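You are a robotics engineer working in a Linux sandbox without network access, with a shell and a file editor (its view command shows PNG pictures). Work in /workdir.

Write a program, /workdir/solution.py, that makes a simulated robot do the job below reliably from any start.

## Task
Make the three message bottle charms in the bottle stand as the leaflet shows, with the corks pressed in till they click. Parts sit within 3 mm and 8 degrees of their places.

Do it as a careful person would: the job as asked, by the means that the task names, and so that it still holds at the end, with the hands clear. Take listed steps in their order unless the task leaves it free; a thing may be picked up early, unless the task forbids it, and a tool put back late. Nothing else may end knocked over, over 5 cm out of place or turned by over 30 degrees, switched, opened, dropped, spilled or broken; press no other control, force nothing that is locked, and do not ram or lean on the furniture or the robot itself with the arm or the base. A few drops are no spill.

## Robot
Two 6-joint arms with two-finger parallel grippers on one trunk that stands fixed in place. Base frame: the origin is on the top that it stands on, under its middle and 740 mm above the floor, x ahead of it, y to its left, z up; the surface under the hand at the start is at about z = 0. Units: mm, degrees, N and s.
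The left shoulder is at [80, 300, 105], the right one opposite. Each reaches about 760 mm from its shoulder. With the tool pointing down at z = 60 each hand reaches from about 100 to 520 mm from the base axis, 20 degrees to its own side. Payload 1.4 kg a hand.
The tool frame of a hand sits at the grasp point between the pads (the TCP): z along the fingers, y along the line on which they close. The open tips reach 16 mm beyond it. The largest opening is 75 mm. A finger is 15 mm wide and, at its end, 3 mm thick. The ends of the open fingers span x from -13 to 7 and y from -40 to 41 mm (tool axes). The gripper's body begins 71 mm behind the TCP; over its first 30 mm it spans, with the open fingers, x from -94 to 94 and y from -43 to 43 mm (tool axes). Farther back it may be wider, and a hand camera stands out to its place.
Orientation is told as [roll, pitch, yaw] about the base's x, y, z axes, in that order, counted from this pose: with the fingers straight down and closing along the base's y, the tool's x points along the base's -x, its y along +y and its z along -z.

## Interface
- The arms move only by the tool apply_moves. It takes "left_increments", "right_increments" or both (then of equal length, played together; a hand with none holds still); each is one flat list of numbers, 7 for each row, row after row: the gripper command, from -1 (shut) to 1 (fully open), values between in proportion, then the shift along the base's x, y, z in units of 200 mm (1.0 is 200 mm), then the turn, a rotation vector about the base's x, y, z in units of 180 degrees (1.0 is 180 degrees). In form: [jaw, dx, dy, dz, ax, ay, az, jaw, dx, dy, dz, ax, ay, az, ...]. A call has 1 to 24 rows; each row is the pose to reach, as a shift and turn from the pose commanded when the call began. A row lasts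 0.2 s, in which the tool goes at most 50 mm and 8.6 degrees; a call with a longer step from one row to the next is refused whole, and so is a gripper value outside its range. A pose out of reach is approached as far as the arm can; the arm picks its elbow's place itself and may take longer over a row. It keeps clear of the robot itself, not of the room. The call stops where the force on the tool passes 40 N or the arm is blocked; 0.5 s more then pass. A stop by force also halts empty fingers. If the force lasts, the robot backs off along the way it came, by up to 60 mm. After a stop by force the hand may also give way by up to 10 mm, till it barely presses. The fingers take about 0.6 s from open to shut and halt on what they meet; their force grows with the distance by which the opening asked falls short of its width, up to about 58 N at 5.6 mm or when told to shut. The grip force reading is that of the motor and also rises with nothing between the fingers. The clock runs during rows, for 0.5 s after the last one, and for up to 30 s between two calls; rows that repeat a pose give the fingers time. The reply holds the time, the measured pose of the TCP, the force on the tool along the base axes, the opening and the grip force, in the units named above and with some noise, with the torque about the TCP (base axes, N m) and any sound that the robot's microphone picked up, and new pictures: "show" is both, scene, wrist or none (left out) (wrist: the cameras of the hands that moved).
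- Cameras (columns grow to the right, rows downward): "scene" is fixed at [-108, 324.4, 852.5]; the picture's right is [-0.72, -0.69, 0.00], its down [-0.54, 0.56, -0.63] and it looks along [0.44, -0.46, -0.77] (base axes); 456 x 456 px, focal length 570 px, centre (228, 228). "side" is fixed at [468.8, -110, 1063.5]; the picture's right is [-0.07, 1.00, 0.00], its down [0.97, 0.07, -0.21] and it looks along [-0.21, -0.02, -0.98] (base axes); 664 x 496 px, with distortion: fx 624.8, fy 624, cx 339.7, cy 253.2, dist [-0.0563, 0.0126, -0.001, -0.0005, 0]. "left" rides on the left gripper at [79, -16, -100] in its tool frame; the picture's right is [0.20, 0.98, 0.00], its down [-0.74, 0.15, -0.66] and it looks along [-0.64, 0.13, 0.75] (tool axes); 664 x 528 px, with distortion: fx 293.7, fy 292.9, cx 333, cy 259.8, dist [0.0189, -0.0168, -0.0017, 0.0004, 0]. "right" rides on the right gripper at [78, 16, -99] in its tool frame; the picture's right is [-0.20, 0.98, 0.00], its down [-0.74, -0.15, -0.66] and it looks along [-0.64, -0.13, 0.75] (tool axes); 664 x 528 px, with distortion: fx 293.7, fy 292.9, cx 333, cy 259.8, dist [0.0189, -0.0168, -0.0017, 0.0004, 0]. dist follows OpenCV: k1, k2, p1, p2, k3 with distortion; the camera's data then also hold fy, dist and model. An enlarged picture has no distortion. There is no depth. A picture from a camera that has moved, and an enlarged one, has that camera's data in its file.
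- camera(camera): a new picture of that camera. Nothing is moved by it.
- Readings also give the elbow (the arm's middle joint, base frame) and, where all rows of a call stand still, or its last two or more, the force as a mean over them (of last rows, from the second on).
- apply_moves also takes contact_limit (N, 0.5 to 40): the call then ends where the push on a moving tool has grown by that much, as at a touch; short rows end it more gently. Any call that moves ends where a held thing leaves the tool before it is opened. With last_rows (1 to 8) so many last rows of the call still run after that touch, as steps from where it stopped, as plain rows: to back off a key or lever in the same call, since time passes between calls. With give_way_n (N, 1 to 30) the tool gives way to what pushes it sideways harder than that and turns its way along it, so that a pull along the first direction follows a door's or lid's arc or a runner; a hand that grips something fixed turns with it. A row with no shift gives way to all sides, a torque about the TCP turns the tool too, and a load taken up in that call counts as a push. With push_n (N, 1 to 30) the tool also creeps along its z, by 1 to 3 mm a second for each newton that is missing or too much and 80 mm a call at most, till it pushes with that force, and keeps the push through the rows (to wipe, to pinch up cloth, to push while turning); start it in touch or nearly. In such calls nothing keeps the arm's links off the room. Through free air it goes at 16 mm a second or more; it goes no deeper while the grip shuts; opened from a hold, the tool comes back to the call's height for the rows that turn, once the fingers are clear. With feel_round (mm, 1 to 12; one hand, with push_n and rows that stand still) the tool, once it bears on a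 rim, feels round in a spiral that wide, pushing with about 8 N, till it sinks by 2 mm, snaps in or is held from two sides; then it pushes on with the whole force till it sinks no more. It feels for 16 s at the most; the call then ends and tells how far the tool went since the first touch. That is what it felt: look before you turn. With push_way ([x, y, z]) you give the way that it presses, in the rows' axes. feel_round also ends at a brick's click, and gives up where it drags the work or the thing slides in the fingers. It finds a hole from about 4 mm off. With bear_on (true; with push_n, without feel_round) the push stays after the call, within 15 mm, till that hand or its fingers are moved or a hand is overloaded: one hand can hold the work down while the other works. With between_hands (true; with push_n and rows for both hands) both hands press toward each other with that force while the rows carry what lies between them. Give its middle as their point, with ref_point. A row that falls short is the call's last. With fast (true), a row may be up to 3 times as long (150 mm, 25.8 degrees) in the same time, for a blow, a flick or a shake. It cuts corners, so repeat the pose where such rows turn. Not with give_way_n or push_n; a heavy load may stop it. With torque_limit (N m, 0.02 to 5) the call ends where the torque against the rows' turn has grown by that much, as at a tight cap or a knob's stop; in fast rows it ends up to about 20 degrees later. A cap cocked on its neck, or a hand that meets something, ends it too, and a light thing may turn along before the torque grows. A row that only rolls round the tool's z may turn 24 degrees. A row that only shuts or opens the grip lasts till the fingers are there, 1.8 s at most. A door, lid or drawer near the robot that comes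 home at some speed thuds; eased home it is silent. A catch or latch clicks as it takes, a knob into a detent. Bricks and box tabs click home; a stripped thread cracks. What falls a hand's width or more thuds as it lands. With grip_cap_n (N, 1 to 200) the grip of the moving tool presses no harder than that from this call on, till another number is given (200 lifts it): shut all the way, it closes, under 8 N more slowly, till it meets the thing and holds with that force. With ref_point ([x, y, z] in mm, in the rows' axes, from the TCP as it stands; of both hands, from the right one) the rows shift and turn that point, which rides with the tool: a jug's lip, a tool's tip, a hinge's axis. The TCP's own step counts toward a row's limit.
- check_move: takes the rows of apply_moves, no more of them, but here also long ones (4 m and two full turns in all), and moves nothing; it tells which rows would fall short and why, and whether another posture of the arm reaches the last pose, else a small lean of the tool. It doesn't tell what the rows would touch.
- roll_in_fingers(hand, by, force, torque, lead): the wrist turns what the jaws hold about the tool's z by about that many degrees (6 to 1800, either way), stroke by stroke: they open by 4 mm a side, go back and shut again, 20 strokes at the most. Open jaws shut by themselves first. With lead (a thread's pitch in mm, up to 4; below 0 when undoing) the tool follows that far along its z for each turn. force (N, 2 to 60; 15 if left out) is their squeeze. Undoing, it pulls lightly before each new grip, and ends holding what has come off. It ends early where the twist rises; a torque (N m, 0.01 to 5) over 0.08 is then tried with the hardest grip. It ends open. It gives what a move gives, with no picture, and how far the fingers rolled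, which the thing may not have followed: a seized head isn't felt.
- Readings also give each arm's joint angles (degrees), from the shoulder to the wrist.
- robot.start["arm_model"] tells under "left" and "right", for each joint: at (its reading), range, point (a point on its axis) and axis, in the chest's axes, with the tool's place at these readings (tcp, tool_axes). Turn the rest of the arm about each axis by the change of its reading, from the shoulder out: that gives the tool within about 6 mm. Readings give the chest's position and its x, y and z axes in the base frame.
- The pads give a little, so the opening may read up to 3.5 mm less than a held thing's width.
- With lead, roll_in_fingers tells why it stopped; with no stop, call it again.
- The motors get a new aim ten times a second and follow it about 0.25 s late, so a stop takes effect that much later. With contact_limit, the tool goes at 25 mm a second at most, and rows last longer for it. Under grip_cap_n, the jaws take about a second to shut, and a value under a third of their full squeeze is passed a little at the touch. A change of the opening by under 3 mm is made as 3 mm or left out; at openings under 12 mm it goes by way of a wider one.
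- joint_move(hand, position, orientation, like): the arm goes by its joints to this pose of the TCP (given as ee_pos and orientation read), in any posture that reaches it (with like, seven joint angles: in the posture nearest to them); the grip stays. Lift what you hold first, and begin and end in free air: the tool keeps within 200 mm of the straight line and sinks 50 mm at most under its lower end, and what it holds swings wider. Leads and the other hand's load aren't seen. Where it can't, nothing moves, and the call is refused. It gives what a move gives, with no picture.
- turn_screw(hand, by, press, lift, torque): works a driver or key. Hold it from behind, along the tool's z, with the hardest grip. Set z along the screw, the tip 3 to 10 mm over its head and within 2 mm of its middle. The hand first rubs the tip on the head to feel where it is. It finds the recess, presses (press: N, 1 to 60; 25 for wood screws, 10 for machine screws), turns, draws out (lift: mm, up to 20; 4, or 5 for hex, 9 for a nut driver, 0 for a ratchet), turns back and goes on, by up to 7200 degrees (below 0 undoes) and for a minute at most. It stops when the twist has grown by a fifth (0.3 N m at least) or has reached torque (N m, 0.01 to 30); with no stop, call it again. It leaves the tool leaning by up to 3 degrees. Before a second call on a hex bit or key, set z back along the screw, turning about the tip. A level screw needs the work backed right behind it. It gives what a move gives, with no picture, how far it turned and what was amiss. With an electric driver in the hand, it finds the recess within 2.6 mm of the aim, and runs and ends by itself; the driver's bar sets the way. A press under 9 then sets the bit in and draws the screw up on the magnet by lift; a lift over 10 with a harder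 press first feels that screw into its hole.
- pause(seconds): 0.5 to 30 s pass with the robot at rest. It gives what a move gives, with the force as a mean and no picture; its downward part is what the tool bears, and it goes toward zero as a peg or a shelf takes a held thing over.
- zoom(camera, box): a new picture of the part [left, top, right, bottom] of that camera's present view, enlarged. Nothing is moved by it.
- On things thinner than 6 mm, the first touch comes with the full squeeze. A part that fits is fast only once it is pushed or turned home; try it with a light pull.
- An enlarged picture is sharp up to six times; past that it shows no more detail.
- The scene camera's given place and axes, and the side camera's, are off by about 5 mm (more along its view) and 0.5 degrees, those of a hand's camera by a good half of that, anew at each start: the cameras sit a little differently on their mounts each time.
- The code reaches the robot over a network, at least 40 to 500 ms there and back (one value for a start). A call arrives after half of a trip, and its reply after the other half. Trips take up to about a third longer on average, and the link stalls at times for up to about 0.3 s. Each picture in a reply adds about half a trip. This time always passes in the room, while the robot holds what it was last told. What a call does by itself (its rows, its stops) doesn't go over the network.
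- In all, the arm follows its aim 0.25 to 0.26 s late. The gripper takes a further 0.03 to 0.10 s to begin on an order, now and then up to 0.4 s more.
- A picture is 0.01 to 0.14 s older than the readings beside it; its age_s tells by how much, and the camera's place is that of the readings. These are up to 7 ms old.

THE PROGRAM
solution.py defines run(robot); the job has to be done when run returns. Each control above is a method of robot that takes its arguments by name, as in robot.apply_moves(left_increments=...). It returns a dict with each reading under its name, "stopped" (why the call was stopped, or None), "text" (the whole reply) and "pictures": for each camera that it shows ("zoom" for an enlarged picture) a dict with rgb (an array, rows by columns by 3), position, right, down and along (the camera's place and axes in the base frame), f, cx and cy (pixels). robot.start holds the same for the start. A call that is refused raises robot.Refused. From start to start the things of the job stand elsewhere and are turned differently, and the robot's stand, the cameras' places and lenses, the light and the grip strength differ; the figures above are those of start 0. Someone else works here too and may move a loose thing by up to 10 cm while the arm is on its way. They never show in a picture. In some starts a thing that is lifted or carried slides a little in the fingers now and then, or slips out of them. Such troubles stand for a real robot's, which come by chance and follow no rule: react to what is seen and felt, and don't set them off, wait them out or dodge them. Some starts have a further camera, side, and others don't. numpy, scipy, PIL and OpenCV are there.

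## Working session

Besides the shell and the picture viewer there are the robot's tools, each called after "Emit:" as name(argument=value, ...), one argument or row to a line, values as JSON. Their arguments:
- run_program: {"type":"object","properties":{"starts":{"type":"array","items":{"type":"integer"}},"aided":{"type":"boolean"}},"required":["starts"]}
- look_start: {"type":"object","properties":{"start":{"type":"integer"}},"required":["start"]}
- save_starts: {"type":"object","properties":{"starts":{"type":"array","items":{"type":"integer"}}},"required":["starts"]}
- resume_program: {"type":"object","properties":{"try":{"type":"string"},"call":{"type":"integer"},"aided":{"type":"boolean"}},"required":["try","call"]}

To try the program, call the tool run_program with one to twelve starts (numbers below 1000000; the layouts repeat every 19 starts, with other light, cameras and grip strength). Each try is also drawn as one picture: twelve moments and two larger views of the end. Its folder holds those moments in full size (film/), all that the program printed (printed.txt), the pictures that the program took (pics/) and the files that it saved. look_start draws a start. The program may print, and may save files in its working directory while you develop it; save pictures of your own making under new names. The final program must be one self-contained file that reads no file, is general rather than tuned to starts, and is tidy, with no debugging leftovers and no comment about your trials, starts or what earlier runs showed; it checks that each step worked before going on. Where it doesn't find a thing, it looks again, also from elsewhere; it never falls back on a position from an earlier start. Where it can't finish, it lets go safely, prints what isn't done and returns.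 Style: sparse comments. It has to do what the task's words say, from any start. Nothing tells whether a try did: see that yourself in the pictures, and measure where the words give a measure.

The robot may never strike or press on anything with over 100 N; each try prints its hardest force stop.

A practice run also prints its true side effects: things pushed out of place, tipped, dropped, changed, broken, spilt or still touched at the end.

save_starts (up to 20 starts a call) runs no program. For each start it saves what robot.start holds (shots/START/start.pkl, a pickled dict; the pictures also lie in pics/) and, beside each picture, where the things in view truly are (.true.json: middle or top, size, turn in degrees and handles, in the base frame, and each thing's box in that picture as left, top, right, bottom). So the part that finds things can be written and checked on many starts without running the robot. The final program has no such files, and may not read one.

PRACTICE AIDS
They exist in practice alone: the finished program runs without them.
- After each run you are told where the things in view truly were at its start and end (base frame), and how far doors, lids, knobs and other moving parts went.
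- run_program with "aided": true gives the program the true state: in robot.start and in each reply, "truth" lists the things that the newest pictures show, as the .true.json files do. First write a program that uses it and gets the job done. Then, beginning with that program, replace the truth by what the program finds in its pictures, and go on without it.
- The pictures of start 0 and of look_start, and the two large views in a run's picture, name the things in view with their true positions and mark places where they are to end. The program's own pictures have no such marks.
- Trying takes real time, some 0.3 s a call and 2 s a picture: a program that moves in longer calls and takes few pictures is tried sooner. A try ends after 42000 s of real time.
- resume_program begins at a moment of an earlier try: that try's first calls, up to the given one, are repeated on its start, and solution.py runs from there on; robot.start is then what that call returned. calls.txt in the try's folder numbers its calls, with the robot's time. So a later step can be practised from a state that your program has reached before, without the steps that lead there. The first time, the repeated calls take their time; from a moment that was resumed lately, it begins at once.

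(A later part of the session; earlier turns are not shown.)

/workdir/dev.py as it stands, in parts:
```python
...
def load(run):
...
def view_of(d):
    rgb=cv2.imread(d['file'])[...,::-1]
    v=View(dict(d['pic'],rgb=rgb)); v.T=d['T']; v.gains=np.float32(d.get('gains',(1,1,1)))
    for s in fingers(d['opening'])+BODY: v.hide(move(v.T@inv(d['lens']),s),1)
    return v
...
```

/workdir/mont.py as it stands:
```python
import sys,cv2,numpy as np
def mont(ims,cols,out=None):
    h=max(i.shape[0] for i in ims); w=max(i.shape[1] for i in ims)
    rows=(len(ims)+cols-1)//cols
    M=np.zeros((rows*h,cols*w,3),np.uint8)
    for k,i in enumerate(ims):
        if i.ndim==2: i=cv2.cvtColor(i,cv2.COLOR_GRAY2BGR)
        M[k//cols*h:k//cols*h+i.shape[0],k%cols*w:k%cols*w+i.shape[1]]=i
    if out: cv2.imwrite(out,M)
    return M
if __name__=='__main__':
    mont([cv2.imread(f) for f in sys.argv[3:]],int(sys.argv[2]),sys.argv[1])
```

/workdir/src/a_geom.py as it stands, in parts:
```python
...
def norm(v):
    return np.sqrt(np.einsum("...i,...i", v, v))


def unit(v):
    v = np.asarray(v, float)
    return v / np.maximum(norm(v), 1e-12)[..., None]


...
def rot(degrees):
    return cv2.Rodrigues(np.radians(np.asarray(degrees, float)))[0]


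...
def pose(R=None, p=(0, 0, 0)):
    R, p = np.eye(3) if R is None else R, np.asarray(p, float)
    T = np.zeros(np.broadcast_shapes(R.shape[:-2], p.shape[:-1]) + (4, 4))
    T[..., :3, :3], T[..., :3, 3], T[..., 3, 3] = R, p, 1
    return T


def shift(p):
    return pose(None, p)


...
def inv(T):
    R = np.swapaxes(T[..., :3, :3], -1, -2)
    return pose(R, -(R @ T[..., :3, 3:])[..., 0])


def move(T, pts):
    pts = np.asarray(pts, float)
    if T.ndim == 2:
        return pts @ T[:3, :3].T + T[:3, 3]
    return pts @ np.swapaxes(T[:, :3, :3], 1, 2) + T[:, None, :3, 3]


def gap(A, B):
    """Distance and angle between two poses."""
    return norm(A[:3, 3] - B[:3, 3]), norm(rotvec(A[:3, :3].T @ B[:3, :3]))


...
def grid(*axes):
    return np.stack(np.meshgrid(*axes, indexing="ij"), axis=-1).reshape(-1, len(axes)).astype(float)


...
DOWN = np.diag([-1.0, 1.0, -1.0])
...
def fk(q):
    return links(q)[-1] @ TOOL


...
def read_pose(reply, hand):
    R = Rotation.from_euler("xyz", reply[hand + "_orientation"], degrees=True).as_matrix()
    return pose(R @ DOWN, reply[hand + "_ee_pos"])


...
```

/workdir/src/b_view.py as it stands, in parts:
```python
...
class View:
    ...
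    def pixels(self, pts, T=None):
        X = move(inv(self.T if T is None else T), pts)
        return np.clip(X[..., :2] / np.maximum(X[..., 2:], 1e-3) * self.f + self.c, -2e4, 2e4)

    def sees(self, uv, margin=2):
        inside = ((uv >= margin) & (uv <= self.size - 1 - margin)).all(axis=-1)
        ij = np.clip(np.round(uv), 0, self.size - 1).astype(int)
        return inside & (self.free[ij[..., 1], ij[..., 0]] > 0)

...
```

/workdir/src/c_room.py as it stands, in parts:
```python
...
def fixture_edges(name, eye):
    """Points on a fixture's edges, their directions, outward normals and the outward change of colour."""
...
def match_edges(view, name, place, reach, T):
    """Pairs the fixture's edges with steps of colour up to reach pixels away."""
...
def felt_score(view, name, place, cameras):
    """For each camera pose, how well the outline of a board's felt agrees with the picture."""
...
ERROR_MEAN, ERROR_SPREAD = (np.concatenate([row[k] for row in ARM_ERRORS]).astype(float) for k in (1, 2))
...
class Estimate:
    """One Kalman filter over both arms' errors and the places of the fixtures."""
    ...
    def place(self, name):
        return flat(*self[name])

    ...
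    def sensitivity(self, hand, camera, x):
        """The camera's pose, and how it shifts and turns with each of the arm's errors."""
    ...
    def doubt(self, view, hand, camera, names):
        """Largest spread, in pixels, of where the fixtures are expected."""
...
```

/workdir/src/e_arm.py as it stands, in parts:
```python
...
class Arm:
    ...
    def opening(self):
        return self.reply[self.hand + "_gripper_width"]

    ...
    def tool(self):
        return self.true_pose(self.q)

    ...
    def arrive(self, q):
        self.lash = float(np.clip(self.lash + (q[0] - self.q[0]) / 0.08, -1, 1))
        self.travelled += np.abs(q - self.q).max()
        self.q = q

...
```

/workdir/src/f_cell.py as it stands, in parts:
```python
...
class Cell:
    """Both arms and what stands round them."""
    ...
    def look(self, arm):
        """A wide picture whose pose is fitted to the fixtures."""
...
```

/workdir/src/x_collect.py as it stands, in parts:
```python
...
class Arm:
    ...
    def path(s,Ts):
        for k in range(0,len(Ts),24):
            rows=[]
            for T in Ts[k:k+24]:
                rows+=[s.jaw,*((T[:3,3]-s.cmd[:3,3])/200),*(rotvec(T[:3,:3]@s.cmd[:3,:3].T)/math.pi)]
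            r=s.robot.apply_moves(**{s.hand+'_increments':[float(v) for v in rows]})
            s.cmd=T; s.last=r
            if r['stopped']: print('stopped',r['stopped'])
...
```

View /workdir/v/a.png

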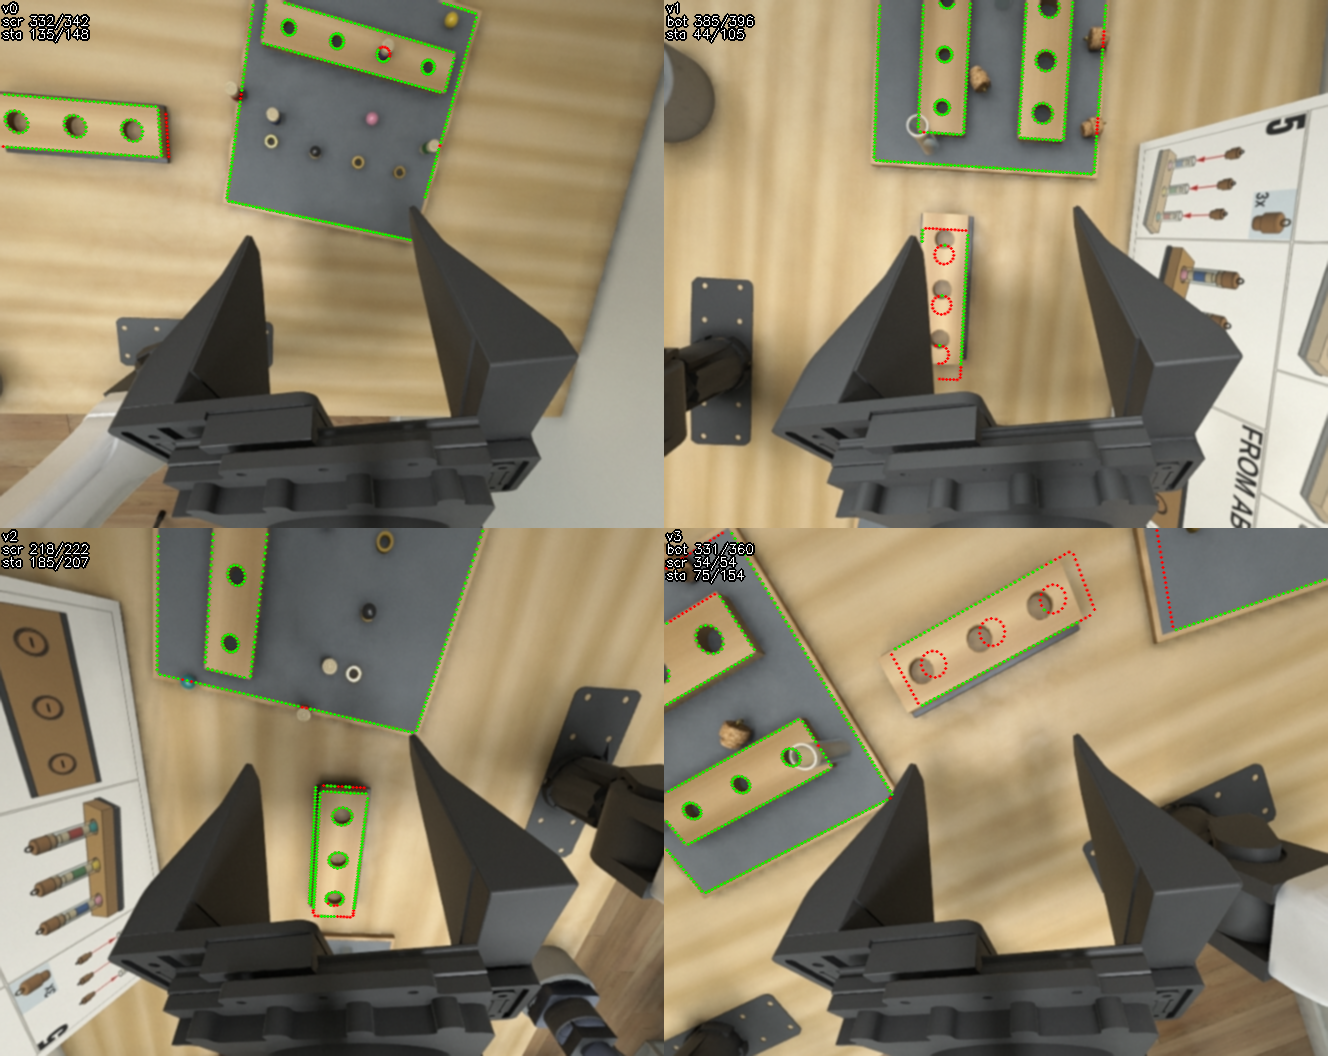

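```bash
cd /workdir && nproc && ls -d runs/05[4-7]* | wc -l && cat > t70.py <<'E'
from dev import *
from multiprocessing import Pool
def one(run):
    out=[]
    try: V=load(run)
    except Exception as e: return out
    for k,d in enumerate(V):
        if d['tag']!='wide': continue
        v=view_of(d)
        for name,P in d['places'].items():
            own,_,o,_=fixture_edges(name,move(inv(P),v.eye)); pts=move(P,own); uv=v.pixels(pts)
            shown=v.sees(uv)&(norm(pts-v.eye)<520)&(unit(pts-v.eye)[:,2]<-.25)
            if shown.sum()<=70: continue
            m,n,seen,_=match_edges(v,name,P,2,v.T)
            good=m[np.abs(((v.pixels(move(P,m))-seen)*n).sum(1))<0.8] if len(m) else m
            g=(norm(own[:,None]-good[None]).min(1)<1e-6) if len(good) else np.zeros(len(own),bool)
            X=np.abs(o[:,0])>0.6
            out.append((run,k,name,int(g.sum()),int(shown.sum()),int((g&X).sum()),int((shown&X).sum()),int((g&~X).sum()),int((shown&~X).sum()),d['grasp'] is not None))
    return out
runs=[os.path.basename(r) for r in sorted(glob.glob('runs/05[2-7]*')) if os.path.exists(r+'/views.pkl')]
with Pool(min(os.cpu_count(),8)) as p: R=sum(p.map(one,runs),[])
pickle.dump(R,open('/tmp/shares.pkl','wb')); print(len(runs),len(R))
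E
OMP_NUM_THREADS=1 timeout 550 python3 t70.py
```

```text
2
37
36 5281
```

```bash
cd /workdir && python3 - <<'E'
import pickle,numpy as np
R=pickle.load(open('/tmp/shares.pkl','rb'))
for name in ('stand','bottle board','scroll board'):
    rows=[r for r in R if r[2]==name and r[3]/r[4]>0.3]
    for lab,i in (('x',5),('y',7)):
        s=np.array([r[i]/r[i+1] for r in rows if r[i+1]>=14 and '612' not in r[0]])
        print(name,lab,len(s),np.percentile(s,[0,0.1,0.5,1,5,50]).round(2))
    low=[r for r in rows if (r[6]>=14 and r[5]/r[6]<0.3) or (r[8]>=14 and r[7]/r[8]<0.3)]
    for r in low[:60]: print('   ',r)
E
```

```text
stand x 1628 [0.02 0.03 0.1  0.16 0.26 0.56]
stand y 1632 [0.21 0.26 0.31 0.33 0.38 0.73]
    ('055_start507', 93, 'stand', 65, 138, 10, 35, 55, 103, True)
    ('055_start545', 50, 'stand', 39, 98, 8, 34, 31, 64, False)
    ('056_start600', 156, 'stand', 80, 154, 15, 54, 65, 100, True)
    ('056_start600', 162, 'stand', 149, 224, 10, 46, 139, 178, False)
    ('056_start600', 180, 'stand', 85, 122, 8, 32, 77, 90, True)
    ('056_start600', 182, 'stand', 85, 123, 7, 32, 78, 91, True)
    ('056_start600', 186, 'stand', 117, 203, 10, 52, 107, 151, False)
    ('056_start600', 188, 'stand', 146, 215, 10, 42, 136, 173, False)
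    ('056_start601', 70, 'stand', 38, 124, 8, 34, 30, 90, True)
    ('056_start601', 144, 'stand', 62, 116, 9, 36, 53, 80, True)
    ('056_start601', 148, 'stand', 57, 75, 3, 15, 54, 60, False)
    ('056_start601', 166, 'stand', 141, 225, 12, 46, 129, 179, False)
    ('056_start601', 197, 'stand', 67, 132, 7, 43, 60, 89, True)
    ('056_start601', 199, 'stand', 61, 101, 7, 32, 54, 69, True)
    ('056_start601', 201, 'stand', 59, 101, 8, 32, 51, 69, True)
    ('056_start601', 207, 'stand', 130, 218, 10, 41, 120, 177, False)
    ('056_start602', 171, 'stand', 78, 122, 5, 32, 73, 90, True)
    ('056_start602', 173, 'stand', 75, 124, 5, 32, 70, 92, True)
    ('056_start602', 175, 'stand', 80, 122, 9, 31, 71, 91, True)
    ('056_start602', 188, 'stand', 45, 118, 27, 54, 18, 64, False)
    ('056_start602', 196, 'stand', 144, 217, 10, 40, 134, 177, False)
    ('056_start602', 226, 'stand', 149, 209, 10, 39, 139, 170, False)
    ('056_start603', 160, 'stand', 49, 103, 6, 32, 43, 71, True)
    ('056_start603', 162, 'stand', 47, 103, 7, 32, 40, 71, False)
    ('056_start603', 181, 'stand', 62, 127, 11, 38, 51, 89, False)
    ('056_start604', 143, 'stand', 81, 123, 7, 32, 74, 91, True)
    ('056_start604', 173, 'stand', 153, 216, 11, 39, 142, 177, False)
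    ('056_start604', 190, 'stand', 39, 97, 24, 40, 15, 57, False)
    ('056_start604', 198, 'stand', 120, 197, 14, 50, 106, 147, False)
    ('056_start604', 202, 'stand', 150, 220, 11, 42, 139, 178, False)
    ('056_start605', 129, 'stand', 77, 195, 14, 54, 63, 141, True)
    ('056_start605', 201, 'stand', 128, 211, 10, 40, 118, 171, False)
    ('056_start606', 159, 'stand', 132, 207, 16, 66, 116, 141, False)
    ('056_start606', 163, 'stand', 33, 88, 17, 34, 16, 54, True)
    ('056_start606', 181, 'stand', 159, 226, 13, 47, 146, 179, False)
    ('056_start606', 199, 'stand', 106, 200, 15, 51, 91, 149, False)
    ('056_start607', 151, 'stand', 105, 161, 6, 42, 99, 119, False)
    ('056_start607', 159, 'stand', 83, 123, 8, 32, 75, 91, True)
    ('056_start607', 189, 'stand', 131, 207, 10, 41, 121, 166, False)
    ('056_start607', 218, 'stand', 160, 226, 8, 48, 152, 178, False)
    ('056_start608', 164, 'stand', 157, 226, 13, 47, 144, 179, False)
    ('056_start608', 197, 'stand', 67, 154, 7, 54, 60, 100, False)
    ('056_start608', 226, 'stand', 152, 222, 8, 43, 144, 179, False)
    ('056_start609', 2, 'stand', 59, 86, 1, 22, 58, 64, False)
    ('056_start609', 4, 'stand', 76, 154, 1, 54, 75, 100, False)
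    ('056_start609', 6, 'stand', 96, 207, 1, 66, 95, 141, False)
    ('056_start609', 70, 'stand', 62, 185, 15, 52, 47, 133, True)
    ('056_start609', 105, 'stand', 35, 89, 2, 26, 33, 63, False)
    ('056_start609', 109, 'stand', 50, 73, 4, 22, 46, 51, False)
    ('056_start609', 131, 'stand', 117, 157, 8, 32, 109, 125, False)
    ('056_start609', 137, 'stand', 96, 154, 14, 54, 82, 100, True)
    ('056_start609', 139, 'stand', 89, 195, 12, 54, 77, 141, True)
    ('056_start609', 167, 'stand', 71, 183, 10, 52, 61, 131, True)
    ('056_start609', 204, 'stand', 36, 89, 8, 39, 28, 50, True)
    ('056_start609', 206, 'stand', 34, 78, 7, 29, 27, 49, False)
    ('056_start609', 214, 'stand', 74, 195, 14, 54, 60, 141, True)
    ('056_start609', 234, 'stand', 141, 221, 5, 51, 136, 170, False)
    ('056_start609', 265, 'stand', 136, 207, 12, 50, 124, 157, False)
    ('056_start609', 267, 'stand', 142, 218, 11, 42, 131, 176, False)
    ('056_start610', 154, 'stand', 85, 127, 4, 32, 81, 95, True)
bottle board x 1899 [0.   0.   0.03 0.36 0.76 0.96]
bottle board y 1890 [0.02 0.2  0.37 0.51 0.88 0.98]
    ('055_start545', 52, 'bottle board', 37, 113, 25, 57, 12, 56, False)
    ('055_start583', 78, 'bottle board', 48, 116, 32, 59, 16, 57, False)
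    ('056_start609', 24, 'bottle board', 136, 319, 3, 133, 133, 186, False)
    ('056_start609', 50, 'bottle board', 132, 235, 5, 92, 127, 143, False)
    ('056_start609', 52, 'bottle board', 133, 259, 2, 107, 131, 152, False)
    ('056_start609', 68, 'bottle board', 165, 444, 97, 189, 68, 255, False)
    ('056_start609', 70, 'bottle board', 153, 424, 136, 195, 17, 229, True)
    ('056_start609', 72, 'bottle board', 138, 385, 133, 185, 5, 200, True)
    ('056_start609', 76, 'bottle board', 76, 181, 2, 81, 74, 100, False)
    ('056_start609', 78, 'bottle board', 74, 191, 0, 83, 74, 108, False)
    ('056_start609', 115, 'bottle board', 149, 266, 2, 105, 147, 161, False)
    ('056_start609', 117, 'bottle board', 258, 412, 38, 180, 220, 232, True)
    ('056_start609', 119, 'bottle board', 237, 387, 34, 174, 203, 213, True)
    ('056_start609', 127, 'bottle board', 103, 180, 4, 77, 99, 103, True)
    ('056_start609', 129, 'bottle board', 85, 154, 3, 69, 82, 85, True)
    ('056_start609', 141, 'bottle board', 64, 142, 0, 74, 64, 68, False)
    ('056_start609', 149, 'bottle board', 260, 389, 49, 166, 211, 223, True)
    ('056_start609', 171, 'bottle board', 104, 199, 1, 91, 103, 108, False)
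    ('056_start609', 218, 'bottle board', 196, 395, 3, 171, 193, 224, False)
    ('056_start609', 243, 'bottle board', 142, 273, 0, 117, 142, 156, False)
    ('056_start609', 244, 'bottle board', 142, 279, 0, 121, 142, 158, True)
    ('057_start612', 60, 'bottle board', 125, 236, 9, 108, 116, 128, False)
    ('057_start612', 62, 'bottle board', 56, 122, 1, 48, 55, 74, True)
    ('057_start612', 81, 'bottle board', 34, 83, 0, 41, 34, 42, False)
scroll board x 1495 [0.   0.03 0.56 0.66 0.8  0.95]
scroll board y 1493 [0.02 0.32 0.61 0.77 0.88 0.98]
    ('056_start600', 70, 'scroll board', 57, 83, 2, 19, 55, 64, False)
    ('056_start605', 127, 'scroll board', 125, 253, 3, 86, 122, 167, False)
    ('056_start609', 5, 'scroll board', 122, 252, 6, 115, 116, 137, False)
    ('056_start609', 10, 'scroll board', 136, 344, 3, 171, 133, 173, False)
    ('056_start609', 58, 'scroll board', 192, 394, 131, 170, 61, 224, False)
    ('056_start609', 74, 'scroll board', 55, 120, 0, 63, 55, 57, False)
    ('056_start609', 84, 'scroll board', 107, 306, 104, 135, 3, 171, False)
    ('057_start612', 4, 'scroll board', 72, 161, 72, 81, 0, 80, False)
    ('057_start612', 20, 'scroll board', 167, 319, 4, 140, 163, 179, False)
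    ('057_start612', 24, 'scroll board', 33, 83, 0, 47, 33, 36, False)
    ('057_start612', 67, 'scroll board', 58, 133, 0, 68, 58, 65, False)
    ('057_start612', 73, 'scroll board', 94, 183, 5, 85, 89, 98, True)
    ('057_start612', 75, 'scroll board', 91, 181, 4, 87, 87, 94, True)
    ('057_start612', 77, 'scroll board', 93, 147, 2, 45, 91, 102, False)
    ('057_start612', 79, 'scroll board', 106, 205, 2, 98, 104, 107, False)
    ('057_start612', 81, 'scroll board', 34, 93, 0, 55, 34, 38, False)
    ('057_start612', 83, 'scroll board', 144, 266, 1, 99, 143, 167, False)
    ('057_start612', 85, 'scroll board', 66, 139, 2, 70, 64, 69, True)
    ('057_start612', 87, 'scroll board', 55, 122, 2, 64, 53, 58, True)
    ('057_start612', 89, 'scroll board', 55, 99, 0, 42, 55, 57, False)
    ('057_start612', 93, 'scroll board', 38, 114, 4, 76, 34, 38, False)
    ('057_start612', 95, 'scroll board', 154, 277, 3, 101, 151, 176, True)
    ('057_start612', 97, 'scroll board', 140, 264, 1, 101, 139, 163, True)
    ('057_start612', 99, 'scroll board', 90, 145, 1, 43, 89, 102, False)
    ('057_start612', 103, 'scroll board', 132, 270, 1, 120, 131, 150, False)
    ('057_start612', 109, 'scroll board', 55, 102, 0, 45, 55, 57, False)
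    ('057_start612', 115, 'scroll board', 64, 142, 5, 78, 59, 64, True)
    ('057_start612', 117, 'scroll board', 48, 128, 3, 78, 45, 50, True)
    ('057_start612', 119, 'scroll board', 57, 127, 0, 67, 57, 60, False)
    ('057_start612', 124, 'scroll board', 115, 198, 24, 100, 91, 98, False)
    ('057_start612', 126, 'scroll board', 169, 315, 0, 119, 169, 196, True)
    ('057_start612', 128, 'scroll board', 154, 272, 3, 101, 151, 171, True)
    ('057_start612', 130, 'scroll board', 81, 128, 2, 41, 79, 87, False)
    ('057_start612', 138, 'scroll board', 96, 232, 7, 137, 89, 95, False)
    ('057_start612', 144, 'scroll board', 56, 103, 0, 46, 56, 57, False)
    ('057_start612', 150, 'scroll board', 52, 128, 2, 73, 50, 55, True)
    ('057_start612', 152, 'scroll board', 43, 120, 2, 74, 41, 46, True)
    ('057_start612', 154, 'scroll board', 57, 126, 0, 67, 57, 59, False)
    ('057_start612', 158, 'scroll board', 104, 244, 2, 125, 102, 119, False)
    ('057_start612', 160, 'scroll board', 126, 247, 0, 101, 126, 146, True)
    ('057_start612', 162, 'scroll board', 121, 240, 1, 101, 120, 139, True)
    ('057_start612', 164, 'scroll board', 80, 125, 0, 40, 80, 85, False)
    ('057_start612', 184, 'scroll board', 51, 131, 0, 68, 51, 63, False)
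    ('057_start612', 186, 'scroll board', 104, 203, 3, 96, 101, 107, True)
    ('057_start612', 188, 'scroll board', 88, 119, 5, 33, 83, 86, True)
    ('057_start612', 190, 'scroll board', 78, 111, 2, 30, 76, 81, True)
    ('057_start612', 192, 'scroll board', 118, 191, 7, 66, 111, 125, False)
    ('057_start612', 217, 'scroll board', 52, 131, 0, 68, 52, 63, False)
    ('057_start612', 225, 'scroll board', 68, 97, 7, 36, 61, 61, False)
    ('057_start612', 241, 'scroll board', 59, 135, 2, 69, 57, 66, False)
    ('057_start612', 257, 'scroll board', 52, 133, 0, 77, 52, 56, False)
    ('057_start612', 259, 'scroll board', 59, 127, 0, 67, 59, 60, False)
    ('057_start612', 261, 'scroll board', 88, 136, 0, 43, 88, 93, False)
```

```bash
cd /workdir && cp -r src bak/c13a && ls runs | wc -l && ls runs | sed 's/_start.*//' | uniq -c | tail -30 && ls runs/057_start612/pics | head -30 && cat runs/057_start612/pics/000_right.json && echo && cat runs/057_start612/pics/004_right.json; grep -n "map_room" -A24 runs/030_*/solution.py | head -40
```

```text
200
     12 029
      7 030
      6 031
      1 032
     12 033
     12 034
      1 035
      1 036
      1 037
     12 038
      1 039
      1 040
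      8 041
      1 042
      1 043
      1 044
      1 045
      1 046
      1 047
      1 048
      1 049
      1 050
      1 051
      1 052
      1 053
      1 054
     12 055
     12 056
     12 057
     12 058
000_left.json
000_left.png
000_right.json
000_right.png
000_scene.json
000_scene.png
000_side.json
000_side.png
004_right.json
004_right.png
007_right.json
007_right.png
011_right.json
011_right.png
013_right.json
013_right.png
017_right.json
017_right.png
023_left.json
023_left.png
026_left.json
026_left.png
028_left.json
028_left.png
031_left.json
031_left.png
035_right.json
035_right.png
036_zoom.json
036_zoom.png
{"position": [322.3, -281.1, 222.0], "right": [0.2031, 0.9792, -0.0037], "down": [0.7554, -0.1543, 0.6368], "along": [0.623, -0.1321, -0.771], "f": 293.7, "cx": 333.0, "cy": 259.8, "fy": 292.9, "dist": [0.0189, -0.0168, -0.0017, 0.0004, 0], "model": "radial", "age_s": 0.024}
{"position": [265.8, -447.9, 365.3], "right": [0.0567, -0.9923, 0.1104], "down": [-0.9675, -0.0273, 0.2514], "along": [-0.2465, -0.121, -0.9616], "f": 293.7, "cx": 333.0, "cy": 259.8, "fy": 292.9, "dist": [0.0189, -0.0168, -0.0017, 0.0004, 0], "model": "radial", "age_s": 0.057}runs/030_start88/solution.py:1574:    def map_room(self):
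runs/030_start88/solution.py-1575-        """Finds the boards, the stand and the leaflet, and calibrates both arms on them."""
runs/030_start88/solution.py-1576-        views = []
runs/030_start88/solution.py-1577-        tours = {"right": [(320, -480), (300, -250), (360, -20), (340, -400), (300, -200), (330, -600)],
runs/030_start88/solution.py-1578-                 "left": [(340, 40), (380, 120), (320, -40), (360, 20)]}
runs/030_start88/solution.py-1579-        for hand, targets in tours.items():
runs/030_start88/solution.py-1580-            arm, used = self.arms[hand], []
runs/030_start88/solution.py-1581-            for k, target in enumerate(targets * 2):
runs/030_start88/solution.py-1582-                if k >= len(targets) and len(self.estimate.known) == len(RACKS):
runs/030_start88/solution.py-1583-                    break
runs/030_start88/solution.py-1584-                view = self.look_at(arm, np.array([*target, 0.0]), 370 if k < 3 else 300, slant=10 * (k % 3), unlike=used)
runs/030_start88/solution.py-1585-                used.append(arm.q)
runs/030_start88/solution.py-1586-                if view is not None and view.matched:
runs/030_start88/solution.py-1587-                    views.append(view)
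runs/030_start88/solution.py-1588-        missing = set(RACKS) - self.estimate.known
runs/030_start88/solution.py-1589-        if missing:
runs/030_start88/solution.py-1590-            raise Trouble("not found: " + ", ".join(missing))
runs/030_start88/solution.py-1591-        self.leaflet = find_leaflet(views, self.estimate.places())
runs/030_start88/solution.py-1592-        for view in views:
runs/030_start88/solution.py-1593-            self.cloth.carve(view)
runs/030_start88/solution.py-1594-
runs/030_start88/solution.py-1595-
runs/030_start88/solution.py-1596-# ---------------------------------------------------------------- keeping track of parts
runs/030_start88/solution.py-1597-
runs/030_start88/solution.py-1598-COUNTS = {"bottle": 3, "cork": 3, **{colour: 1 for colour in CHROMA}}
--
runs/030_start88/solution.py:2425:        self.map_room()
runs/030_start88/solution.py-2426-        self.survey(COUNTS)
runs/030_start88/solution.py-2427-        before = None
runs/030_start88/solution.py-2428-        for kind in ORDER:
runs/030_start88/solution.py-2429-            for slot in [0, 1, 2] * 6:
runs/030_start88/solution.py-2430-                if (kind, slot) not in self.installed and (before is None or (before, slot) in self.installed):
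runs/030_start88/solution.py-2431-                    self.attempt(self.install, kind, slot)
runs/030_start88/solution.py-2432-            before = kind
runs/030_start88/solution.py-2433-        for slot in [0, 1, 2] * 2:
runs/030_start88/solution.py-2434-            if ("cork", slot) in self.installed and slot not in self.aligned:
runs/030_start88/solution.py-2435-                self.attempt(self.align, slot)
runs/030_start88/solution.py-2436-
runs/030_start88/solution.py-2437-    def finish(self):
runs/030_start88/solution.py-2438-        for arm in list(self.arms.values()) * 2:
```

```bash
cd /workdir && cat > rp.py <<'E'
"""rp.py N runs...: replays the first N wide pictures of dev runs through Cell.look."""
from dev import *
from multiprocessing import Pool
if os.environ.get('OLD'):
    for f in sorted(glob.glob('/workdir/bak/c13a/[a-w]_*.py')): exec(compile(open(f).read(),f,'exec'))
def pic_of(d): return dict(d['pic'],rgb=cv2.imread(d['file'])[...,::-1])
class Fake:
    def camera(s,camera): return dict(pictures={camera:s.pic})
def shares(v,name,P):
    own,_,o,_=fixture_edges(name,move(inv(P),v.eye)); pts=move(P,own); uv=v.pixels(pts)
    shown=v.sees(uv)&(norm(pts-v.eye)<520)&(unit(pts-v.eye)[:,2]<-.25)
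    m,n,seen=match_edges(v,name,P,2,v.T)[:3]
    good=m[np.abs(((v.pixels(move(P,m))-seen)*n).sum(1))<0.8] if len(m) else m
    g=(norm(own[:,None]-good[None]).min(1)<1e-6) if len(good) else np.zeros(len(own),bool)
    X=np.abs(o[:,0])>0.6
    return int((g&X).sum()),int((shown&X).sum()),int((g&~X).sum()),int((shown&~X).sum())
def replay(run,N,verbose=False,spoil=None):
    V=[d for d in load(run) if d['tag']=='wide']
    R=Fake(); R.start=dict(pictures={})
    for hand,side in (('left',1),('right',-1)):
        d=next((d for d in V if d['hand']==hand),None)
        if d is None: return None
        T=shift((60,300*side,0))@fk(d['q'])
        R.start[hand+'_ee_pos']=T[:3,3]; R.start[hand+'_orientation']=Rotation.from_matrix(T[:3,:3]@DOWN).as_euler('xyz',degrees=True); R.start['pictures'][hand]=pic_of(d)
    c=Cell(R); rows=[]
    if spoil is not None:
        rng=np.random.default_rng(spoil[0])
        for hand in c.arms:
            k=c.estimate.index[hand]; c.estimate.x[k]+=spoil[1]*rng.normal(size=len(k))*ERROR_SPREAD
    for k,d in enumerate(V[:N]):
        arm=c.arms[d['hand']]; R.pic=pic_of(d); arm.reply={arm.hand+'_gripper_width':d['opening']}; arm.arrive(d['q'])
        before=arm.tool@arm.lens; t=time.time()
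        v=c.look(arm)
        s={n[:3]:shares(v,n,P) for n,P in c.estimate.places().items()}
        s={n:a for n,a in s.items() if a[1]+a[3]>70}
        bad=[n for n,a in s.items() if (a[1]>=20 and a[0]<.15*a[1]) or (a[3]>=20 and a[2]<.15*a[3])]
        rows.append((k,bad,sorted(c.astray),len(v.matched)))
        if verbose: print(k,arm.hand,[m[:3] for m in v.matched],c.astray or '',s,'BAD' if bad else '','inno',np.array(gap(before,v.T)),'%.1fs'%(time.time()-t))
    return rows,{n:c.estimate[n].copy() for n in c.estimate.known}
def one(a):
    try: return a,replay(a[0],a[1],spoil=a[2])
    except Exception as e: return a,None
if __name__=='__main__':
    N=int(sys.argv[1]); runs=[os.path.basename(r) for p in sys.argv[2:] for r in sorted(glob.glob('runs/'+p)) if os.path.exists(r+'/views.pkl')]
    spoil=eval(os.environ.get('SPOIL','None'))
    if len(runs)==1: print(replay(runs[0],N,True,spoil and (spoil[0]+int(runs[0].split('start')[1]),spoil[1]))[1]); sys.exit()
    n=bad=late=0
    with Pool(2) as p:
        for a,r in p.imap(one,[(r,N,spoil and (spoil[0]+int(r.split('start')[1]),spoil[1])) for r in runs]):
            if r is None: print(a[0],'none'); continue
            rows,places=r; n+=1
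            odd=[(k,b,[x[:3] for x in s]) for k,b,s,m in rows if b or s]
            if odd or len(places)<3: print(a[0],len(places),odd,flush=True)
            bad+=bool(odd); late+=any(k>=N-5 for k,_,_ in odd) or len(places)<3
    print('runs',n,'odd',bad,'odd late',late)
E
export OMP_NUM_THREADS=1; python3 rp.py 14 057_start612; python3 rp.py 14 056_start609
```

```text
0 right ['scr', 'sta']  {'scr': (150, 157, 183, 186), 'sta': (42, 54, 93, 94)}  inno [1.6  2.32] 2.6s
1 right ['bot', 'sta']  {'bot': (135, 136, 249, 259), 'sta': (42, 42, 59, 59)}  inno [1.8  0.51] 2.3s
2 right ['scr', 'sta']  {'scr': (85, 90, 130, 130), 'sta': (46, 53, 134, 134)}  inno [2.42 0.66] 0.2s
3 right ['bot', 'sta']  {'bot': (143, 147, 197, 204), 'sta': (53, 54, 99, 100)}  inno [0.95 0.14] 0.1s
4 right ['scr']  {'scr': (81, 81, 82, 83)}  inno [0.77 0.21] 0.1s
5 left ['bot', 'sta']  {'bot': (219, 220, 251, 252), 'sta': (44, 66, 173, 182)}  inno [4.19 2.35] 0.2s
6 left ['bot', 'sta']  {'bot': (210, 211, 272, 286), 'sta': (30, 41, 48, 56)}  inno [2.29 0.36] 0.1s
7 left ['bot', 'sta']  {'bot': (200, 203, 292, 301), 'sta': (34, 47, 76, 80)}  inno [4.49 0.95] 0.1s
8 left ['bot']  {'bot': (208, 209, 274, 283)}  inno [0.96 0.26] 0.1s
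9 right ['scr']  {'scr': (156, 168, 161, 169)}  inno [0.78 0.26] 0.1s
10 right ['scr']  {'scr': (122, 141, 175, 179)}  inno [1.1  0.25] 0.1s
11 right ['bot', 'scr', 'sta']  {'bot': (131, 131, 165, 177), 'scr': (49, 56, 45, 45), 'sta': (50, 51, 73, 76)}  inno [0.65 0.3 ] 0.1s
12 left ['bot', 'sta']  {'bot': (205, 216, 235, 246), 'sta': (36, 55, 50, 57)}  inno [1.59 0.2 ] 0.1s
13 left ['bot']  {'bot': (115, 116, 144, 157)}  inno [1.25 0.24] 0.1s
{'stand': array([ 310.23, -197.93,  -90.02]), 'bottle board': array([350.76,  57.23, -90.1 ]), 'scroll board': array([ 348.9 , -478.3 ,  -98.87])}
0 right ['scr', 'sta']  {'scr': (150, 154, 151, 158), 'sta': (40, 52, 131, 131)}  inno [4.32 3.71] 2.5s
1 right ['scr', 'sta']  {'scr': (85, 85, 94, 96), 'sta': (50, 51, 83, 140)}  inno [6.53 0.59] 0.6s
2 right ['sta', 'bot']  {'bot': (227, 232, 304, 308), 'sta': (0, 22, 61, 68)} BAD inno [10.5   0.94] 0.6s
3 right ['scr'] {'stand'} {'scr': (91, 91, 136, 144), 'sta': (0, 48, 2, 73)} BAD inno [0.59 0.19] 2.2s
4 right ['bot', 'sta'] {'scroll board'} {'bot': (111, 111, 163, 164), 'scr': (0, 37, 0, 45), 'sta': (0, 54, 78, 100)} BAD inno [3.99 0.33] 0.6s
5 right ['scr']  {'scr': (6, 119, 130, 141)} BAD inno [6.28 0.44] 0.1s
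6 left ['bot', 'sta']  {'bot': (214, 224, 278, 280), 'sta': (29, 66, 120, 141)}  inno [10.34  1.82] 0.2s
7 left ['bot', 'sta']  {'bot': (217, 226, 245, 251), 'sta': (12, 38, 23, 66)}  inno [3.5  0.35] 0.2s
8 left ['bot']  {'bot': (213, 221, 280, 280)}  inno [4.23 0.55] 0.1s
9 left ['bot']  {'bot': (202, 210, 294, 298)}  inno [2.43 0.4 ] 0.1s
10 right ['scr']  {'scr': (169, 172, 162, 175)}  inno [1.42 0.28] 0.1s
11 right ['bot', 'scr']  {'bot': (51, 55, 61, 62), 'scr': (143, 148, 167, 179)}  inno [1.86 0.39] 0.1s
12 right ['bot', 'scr', 'sta']  {'bot': (118, 134, 191, 191), 'scr': (57, 58, 64, 70), 'sta': (50, 52, 81, 84)}  inno [1.6  0.26] 0.1s
13 left ['bot']  {'bot': (201, 204, 290, 291)}  inno [0.78 0.09] 0.1s
{'scroll board': array([ 347.34, -457.27,  -90.65]), 'bottle board': array([351.64,  31.49, -92.83]), 'stand': array([ 310.09, -201.86,  -90.65])}
```

```bash
cd /workdir && cat > t71.py <<'E'
import rp
from rp import *
_a=Estimate.aimed
def aimed(self,view,hand,camera,names):
    T,A=self.sensitivity(hand,camera,self.x)
    turns=grid(np.arange(-7,7.1,1.0),np.arange(-7,7.1,1.0),np.arange(-4,4.1,2.0))
    sc=sum(felt_score(view,name,self.place(name),[T@pose(rot(t)) for t in turns]) for name in names)
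    print('     aimed',names,'doubt %.1f'%self.doubt(view,hand,camera,list(self.places())),'best',turns[sc.argmax()],'score %.2f'%sc.max())
    return _a(self,view,hand,camera,names)
Estimate.aimed=aimed
for r in ('056_start609','057_start612','056_start600','056_start603'): print(r); replay(r,7,True)
E
OMP_NUM_THREADS=1 python3 t71.py | cut -c1-170
```

```text
056_start609
0 right ['scr', 'sta']  {'scr': (150, 154, 151, 158), 'sta': (40, 52, 131, 131)}  inno [4.32 3.71] 2.7s
     aimed ['scroll board'] doubt 15.0 best [ 0. -1.  0.] score 40.40
1 right ['scr', 'sta']  {'scr': (85, 85, 94, 96), 'sta': (50, 51, 83, 140)}  inno [6.53 0.59] 0.7s
     aimed ['scroll board'] doubt 9.7 best [-7. -7. -4.] score 0.00
2 right ['sta', 'bot']  {'bot': (227, 232, 304, 308), 'sta': (0, 22, 61, 68)} BAD inno [10.5   0.94] 0.7s
3 right ['scr'] {'stand'} {'scr': (91, 91, 136, 144), 'sta': (0, 48, 2, 73)} BAD inno [0.59 0.19] 2.4s
4 right ['bot', 'sta'] {'scroll board'} {'bot': (111, 111, 163, 164), 'scr': (0, 37, 0, 45), 'sta': (0, 54, 78, 100)} BAD inno [3.99 0.33] 0.7s
5 right ['scr']  {'scr': (6, 119, 130, 141)} BAD inno [6.28 0.44] 0.1s
     aimed ['bottle board', 'scroll board'] doubt 43.5 best [1. 1. 2.] score 70.13
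6 left ['bot', 'sta']  {'bot': (214, 224, 278, 280), 'sta': (29, 66, 120, 141)}  inno [10.34  1.82] 0.4s
057_start612
0 right ['scr', 'sta']  {'scr': (150, 157, 183, 186), 'sta': (42, 54, 93, 94)}  inno [1.6  2.32] 2.7s
     aimed ['scroll board'] doubt 11.1 best [-6.  6.  0.] score 0.23
1 right ['bot', 'sta']  {'bot': (135, 136, 249, 259), 'sta': (42, 42, 59, 59)}  inno [1.8  0.51] 2.4s
     aimed ['bottle board', 'scroll board'] doubt 13.2 best [1. 1. 0.] score 48.65
2 right ['scr', 'sta']  {'scr': (85, 90, 130, 130), 'sta': (46, 53, 134, 134)}  inno [2.42 0.66] 0.3s
3 right ['bot', 'sta']  {'bot': (143, 147, 197, 204), 'sta': (53, 54, 99, 100)}  inno [0.95 0.14] 0.1s
4 right ['scr']  {'scr': (81, 81, 82, 83)}  inno [0.77 0.21] 0.1s
     aimed ['bottle board', 'scroll board'] doubt 45.1 best [-2. -2.  0.] score 57.84
5 left ['bot', 'sta']  {'bot': (219, 220, 251, 252), 'sta': (44, 66, 173, 182)}  inno [4.19 2.35] 0.3s
6 left ['bot', 'sta']  {'bot': (210, 211, 272, 286), 'sta': (30, 41, 48, 56)}  inno [2.29 0.36] 0.1s
056_start600
0 right ['scr', 'sta']  {'scr': (168, 179, 208, 210), 'sta': (47, 54, 168, 182)}  inno [3.49 5.2 ] 2.6s
     aimed ['scroll board'] doubt 11.5 best [-1. -1. -2.] score 25.65
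1 right ['scr', 'sta']  {'scr': (71, 75, 55, 55), 'sta': (49, 54, 77, 141)}  inno [5.72 0.78] 0.7s
2 right ['bot']  {'bot': (210, 215, 270, 277)}  inno [6.99 1.07] 0.5s
3 right ['scr', 'sta']  {'scr': (77, 81, 60, 60), 'sta': (37, 48, 66, 72)}  inno [4.33 1.49] 0.1s
4 right ['bot', 'sta']  {'bot': (225, 231, 274, 275), 'sta': (47, 54, 158, 175)}  inno [1.71 0.39] 0.1s
5 right ['scr']  {'scr': (95, 101, 163, 166)}  inno [1.05 0.09] 0.1s
     aimed ['bottle board', 'scroll board'] doubt 41.0 best [-2. -2. -2.] score 54.78
6 left ['bot', 'sta']  {'bot': (221, 229, 279, 279), 'sta': (32, 44, 104, 108)}  inno [11.08  2.14] 0.3s
056_start603
0 right ['scr', 'sta']  {'scr': (159, 164, 214, 222), 'sta': (46, 51, 98, 99)}  inno [1.78 0.81] 2.6s
     aimed ['scroll board'] doubt 12.5 best [-2.  2.  2.] score 6.78
1 right ['bot']  {'bot': (222, 222, 311, 314)}  inno [0.65 0.51] 0.7s
     aimed ['bottle board', 'scroll board'] doubt 16.1 best [1. 0. 0.] score 42.50
2 right ['scr', 'sta']  {'scr': (81, 81, 59, 59), 'sta': (26, 26, 57, 70)}  inno [2.61 0.51] 0.3s
3 right ['bot', 'sta']  {'bot': (187, 188, 225, 225), 'sta': (47, 53, 89, 91)}  inno [1.13 0.31] 0.1s
4 right ['scr']  {'scr': (74, 79, 174, 181)}  inno [1.08 0.17] 0.1s
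     aimed ['bottle board', 'scroll board'] doubt 39.8 best [-2. -1.  2.] score 56.88
5 left ['bot', 'sta']  {'bot': (201, 201, 266, 268), 'sta': (31, 44, 63, 66)}  inno [7.99 2.54] 0.4s
     aimed ['bottle board', 'scroll board'] doubt 12.8 best [-1.  0.  0.] score 31.33
6 left ['bot']  {'bot': (111, 111, 156, 157)}  inno [4.09 0.45] 0.3s
```

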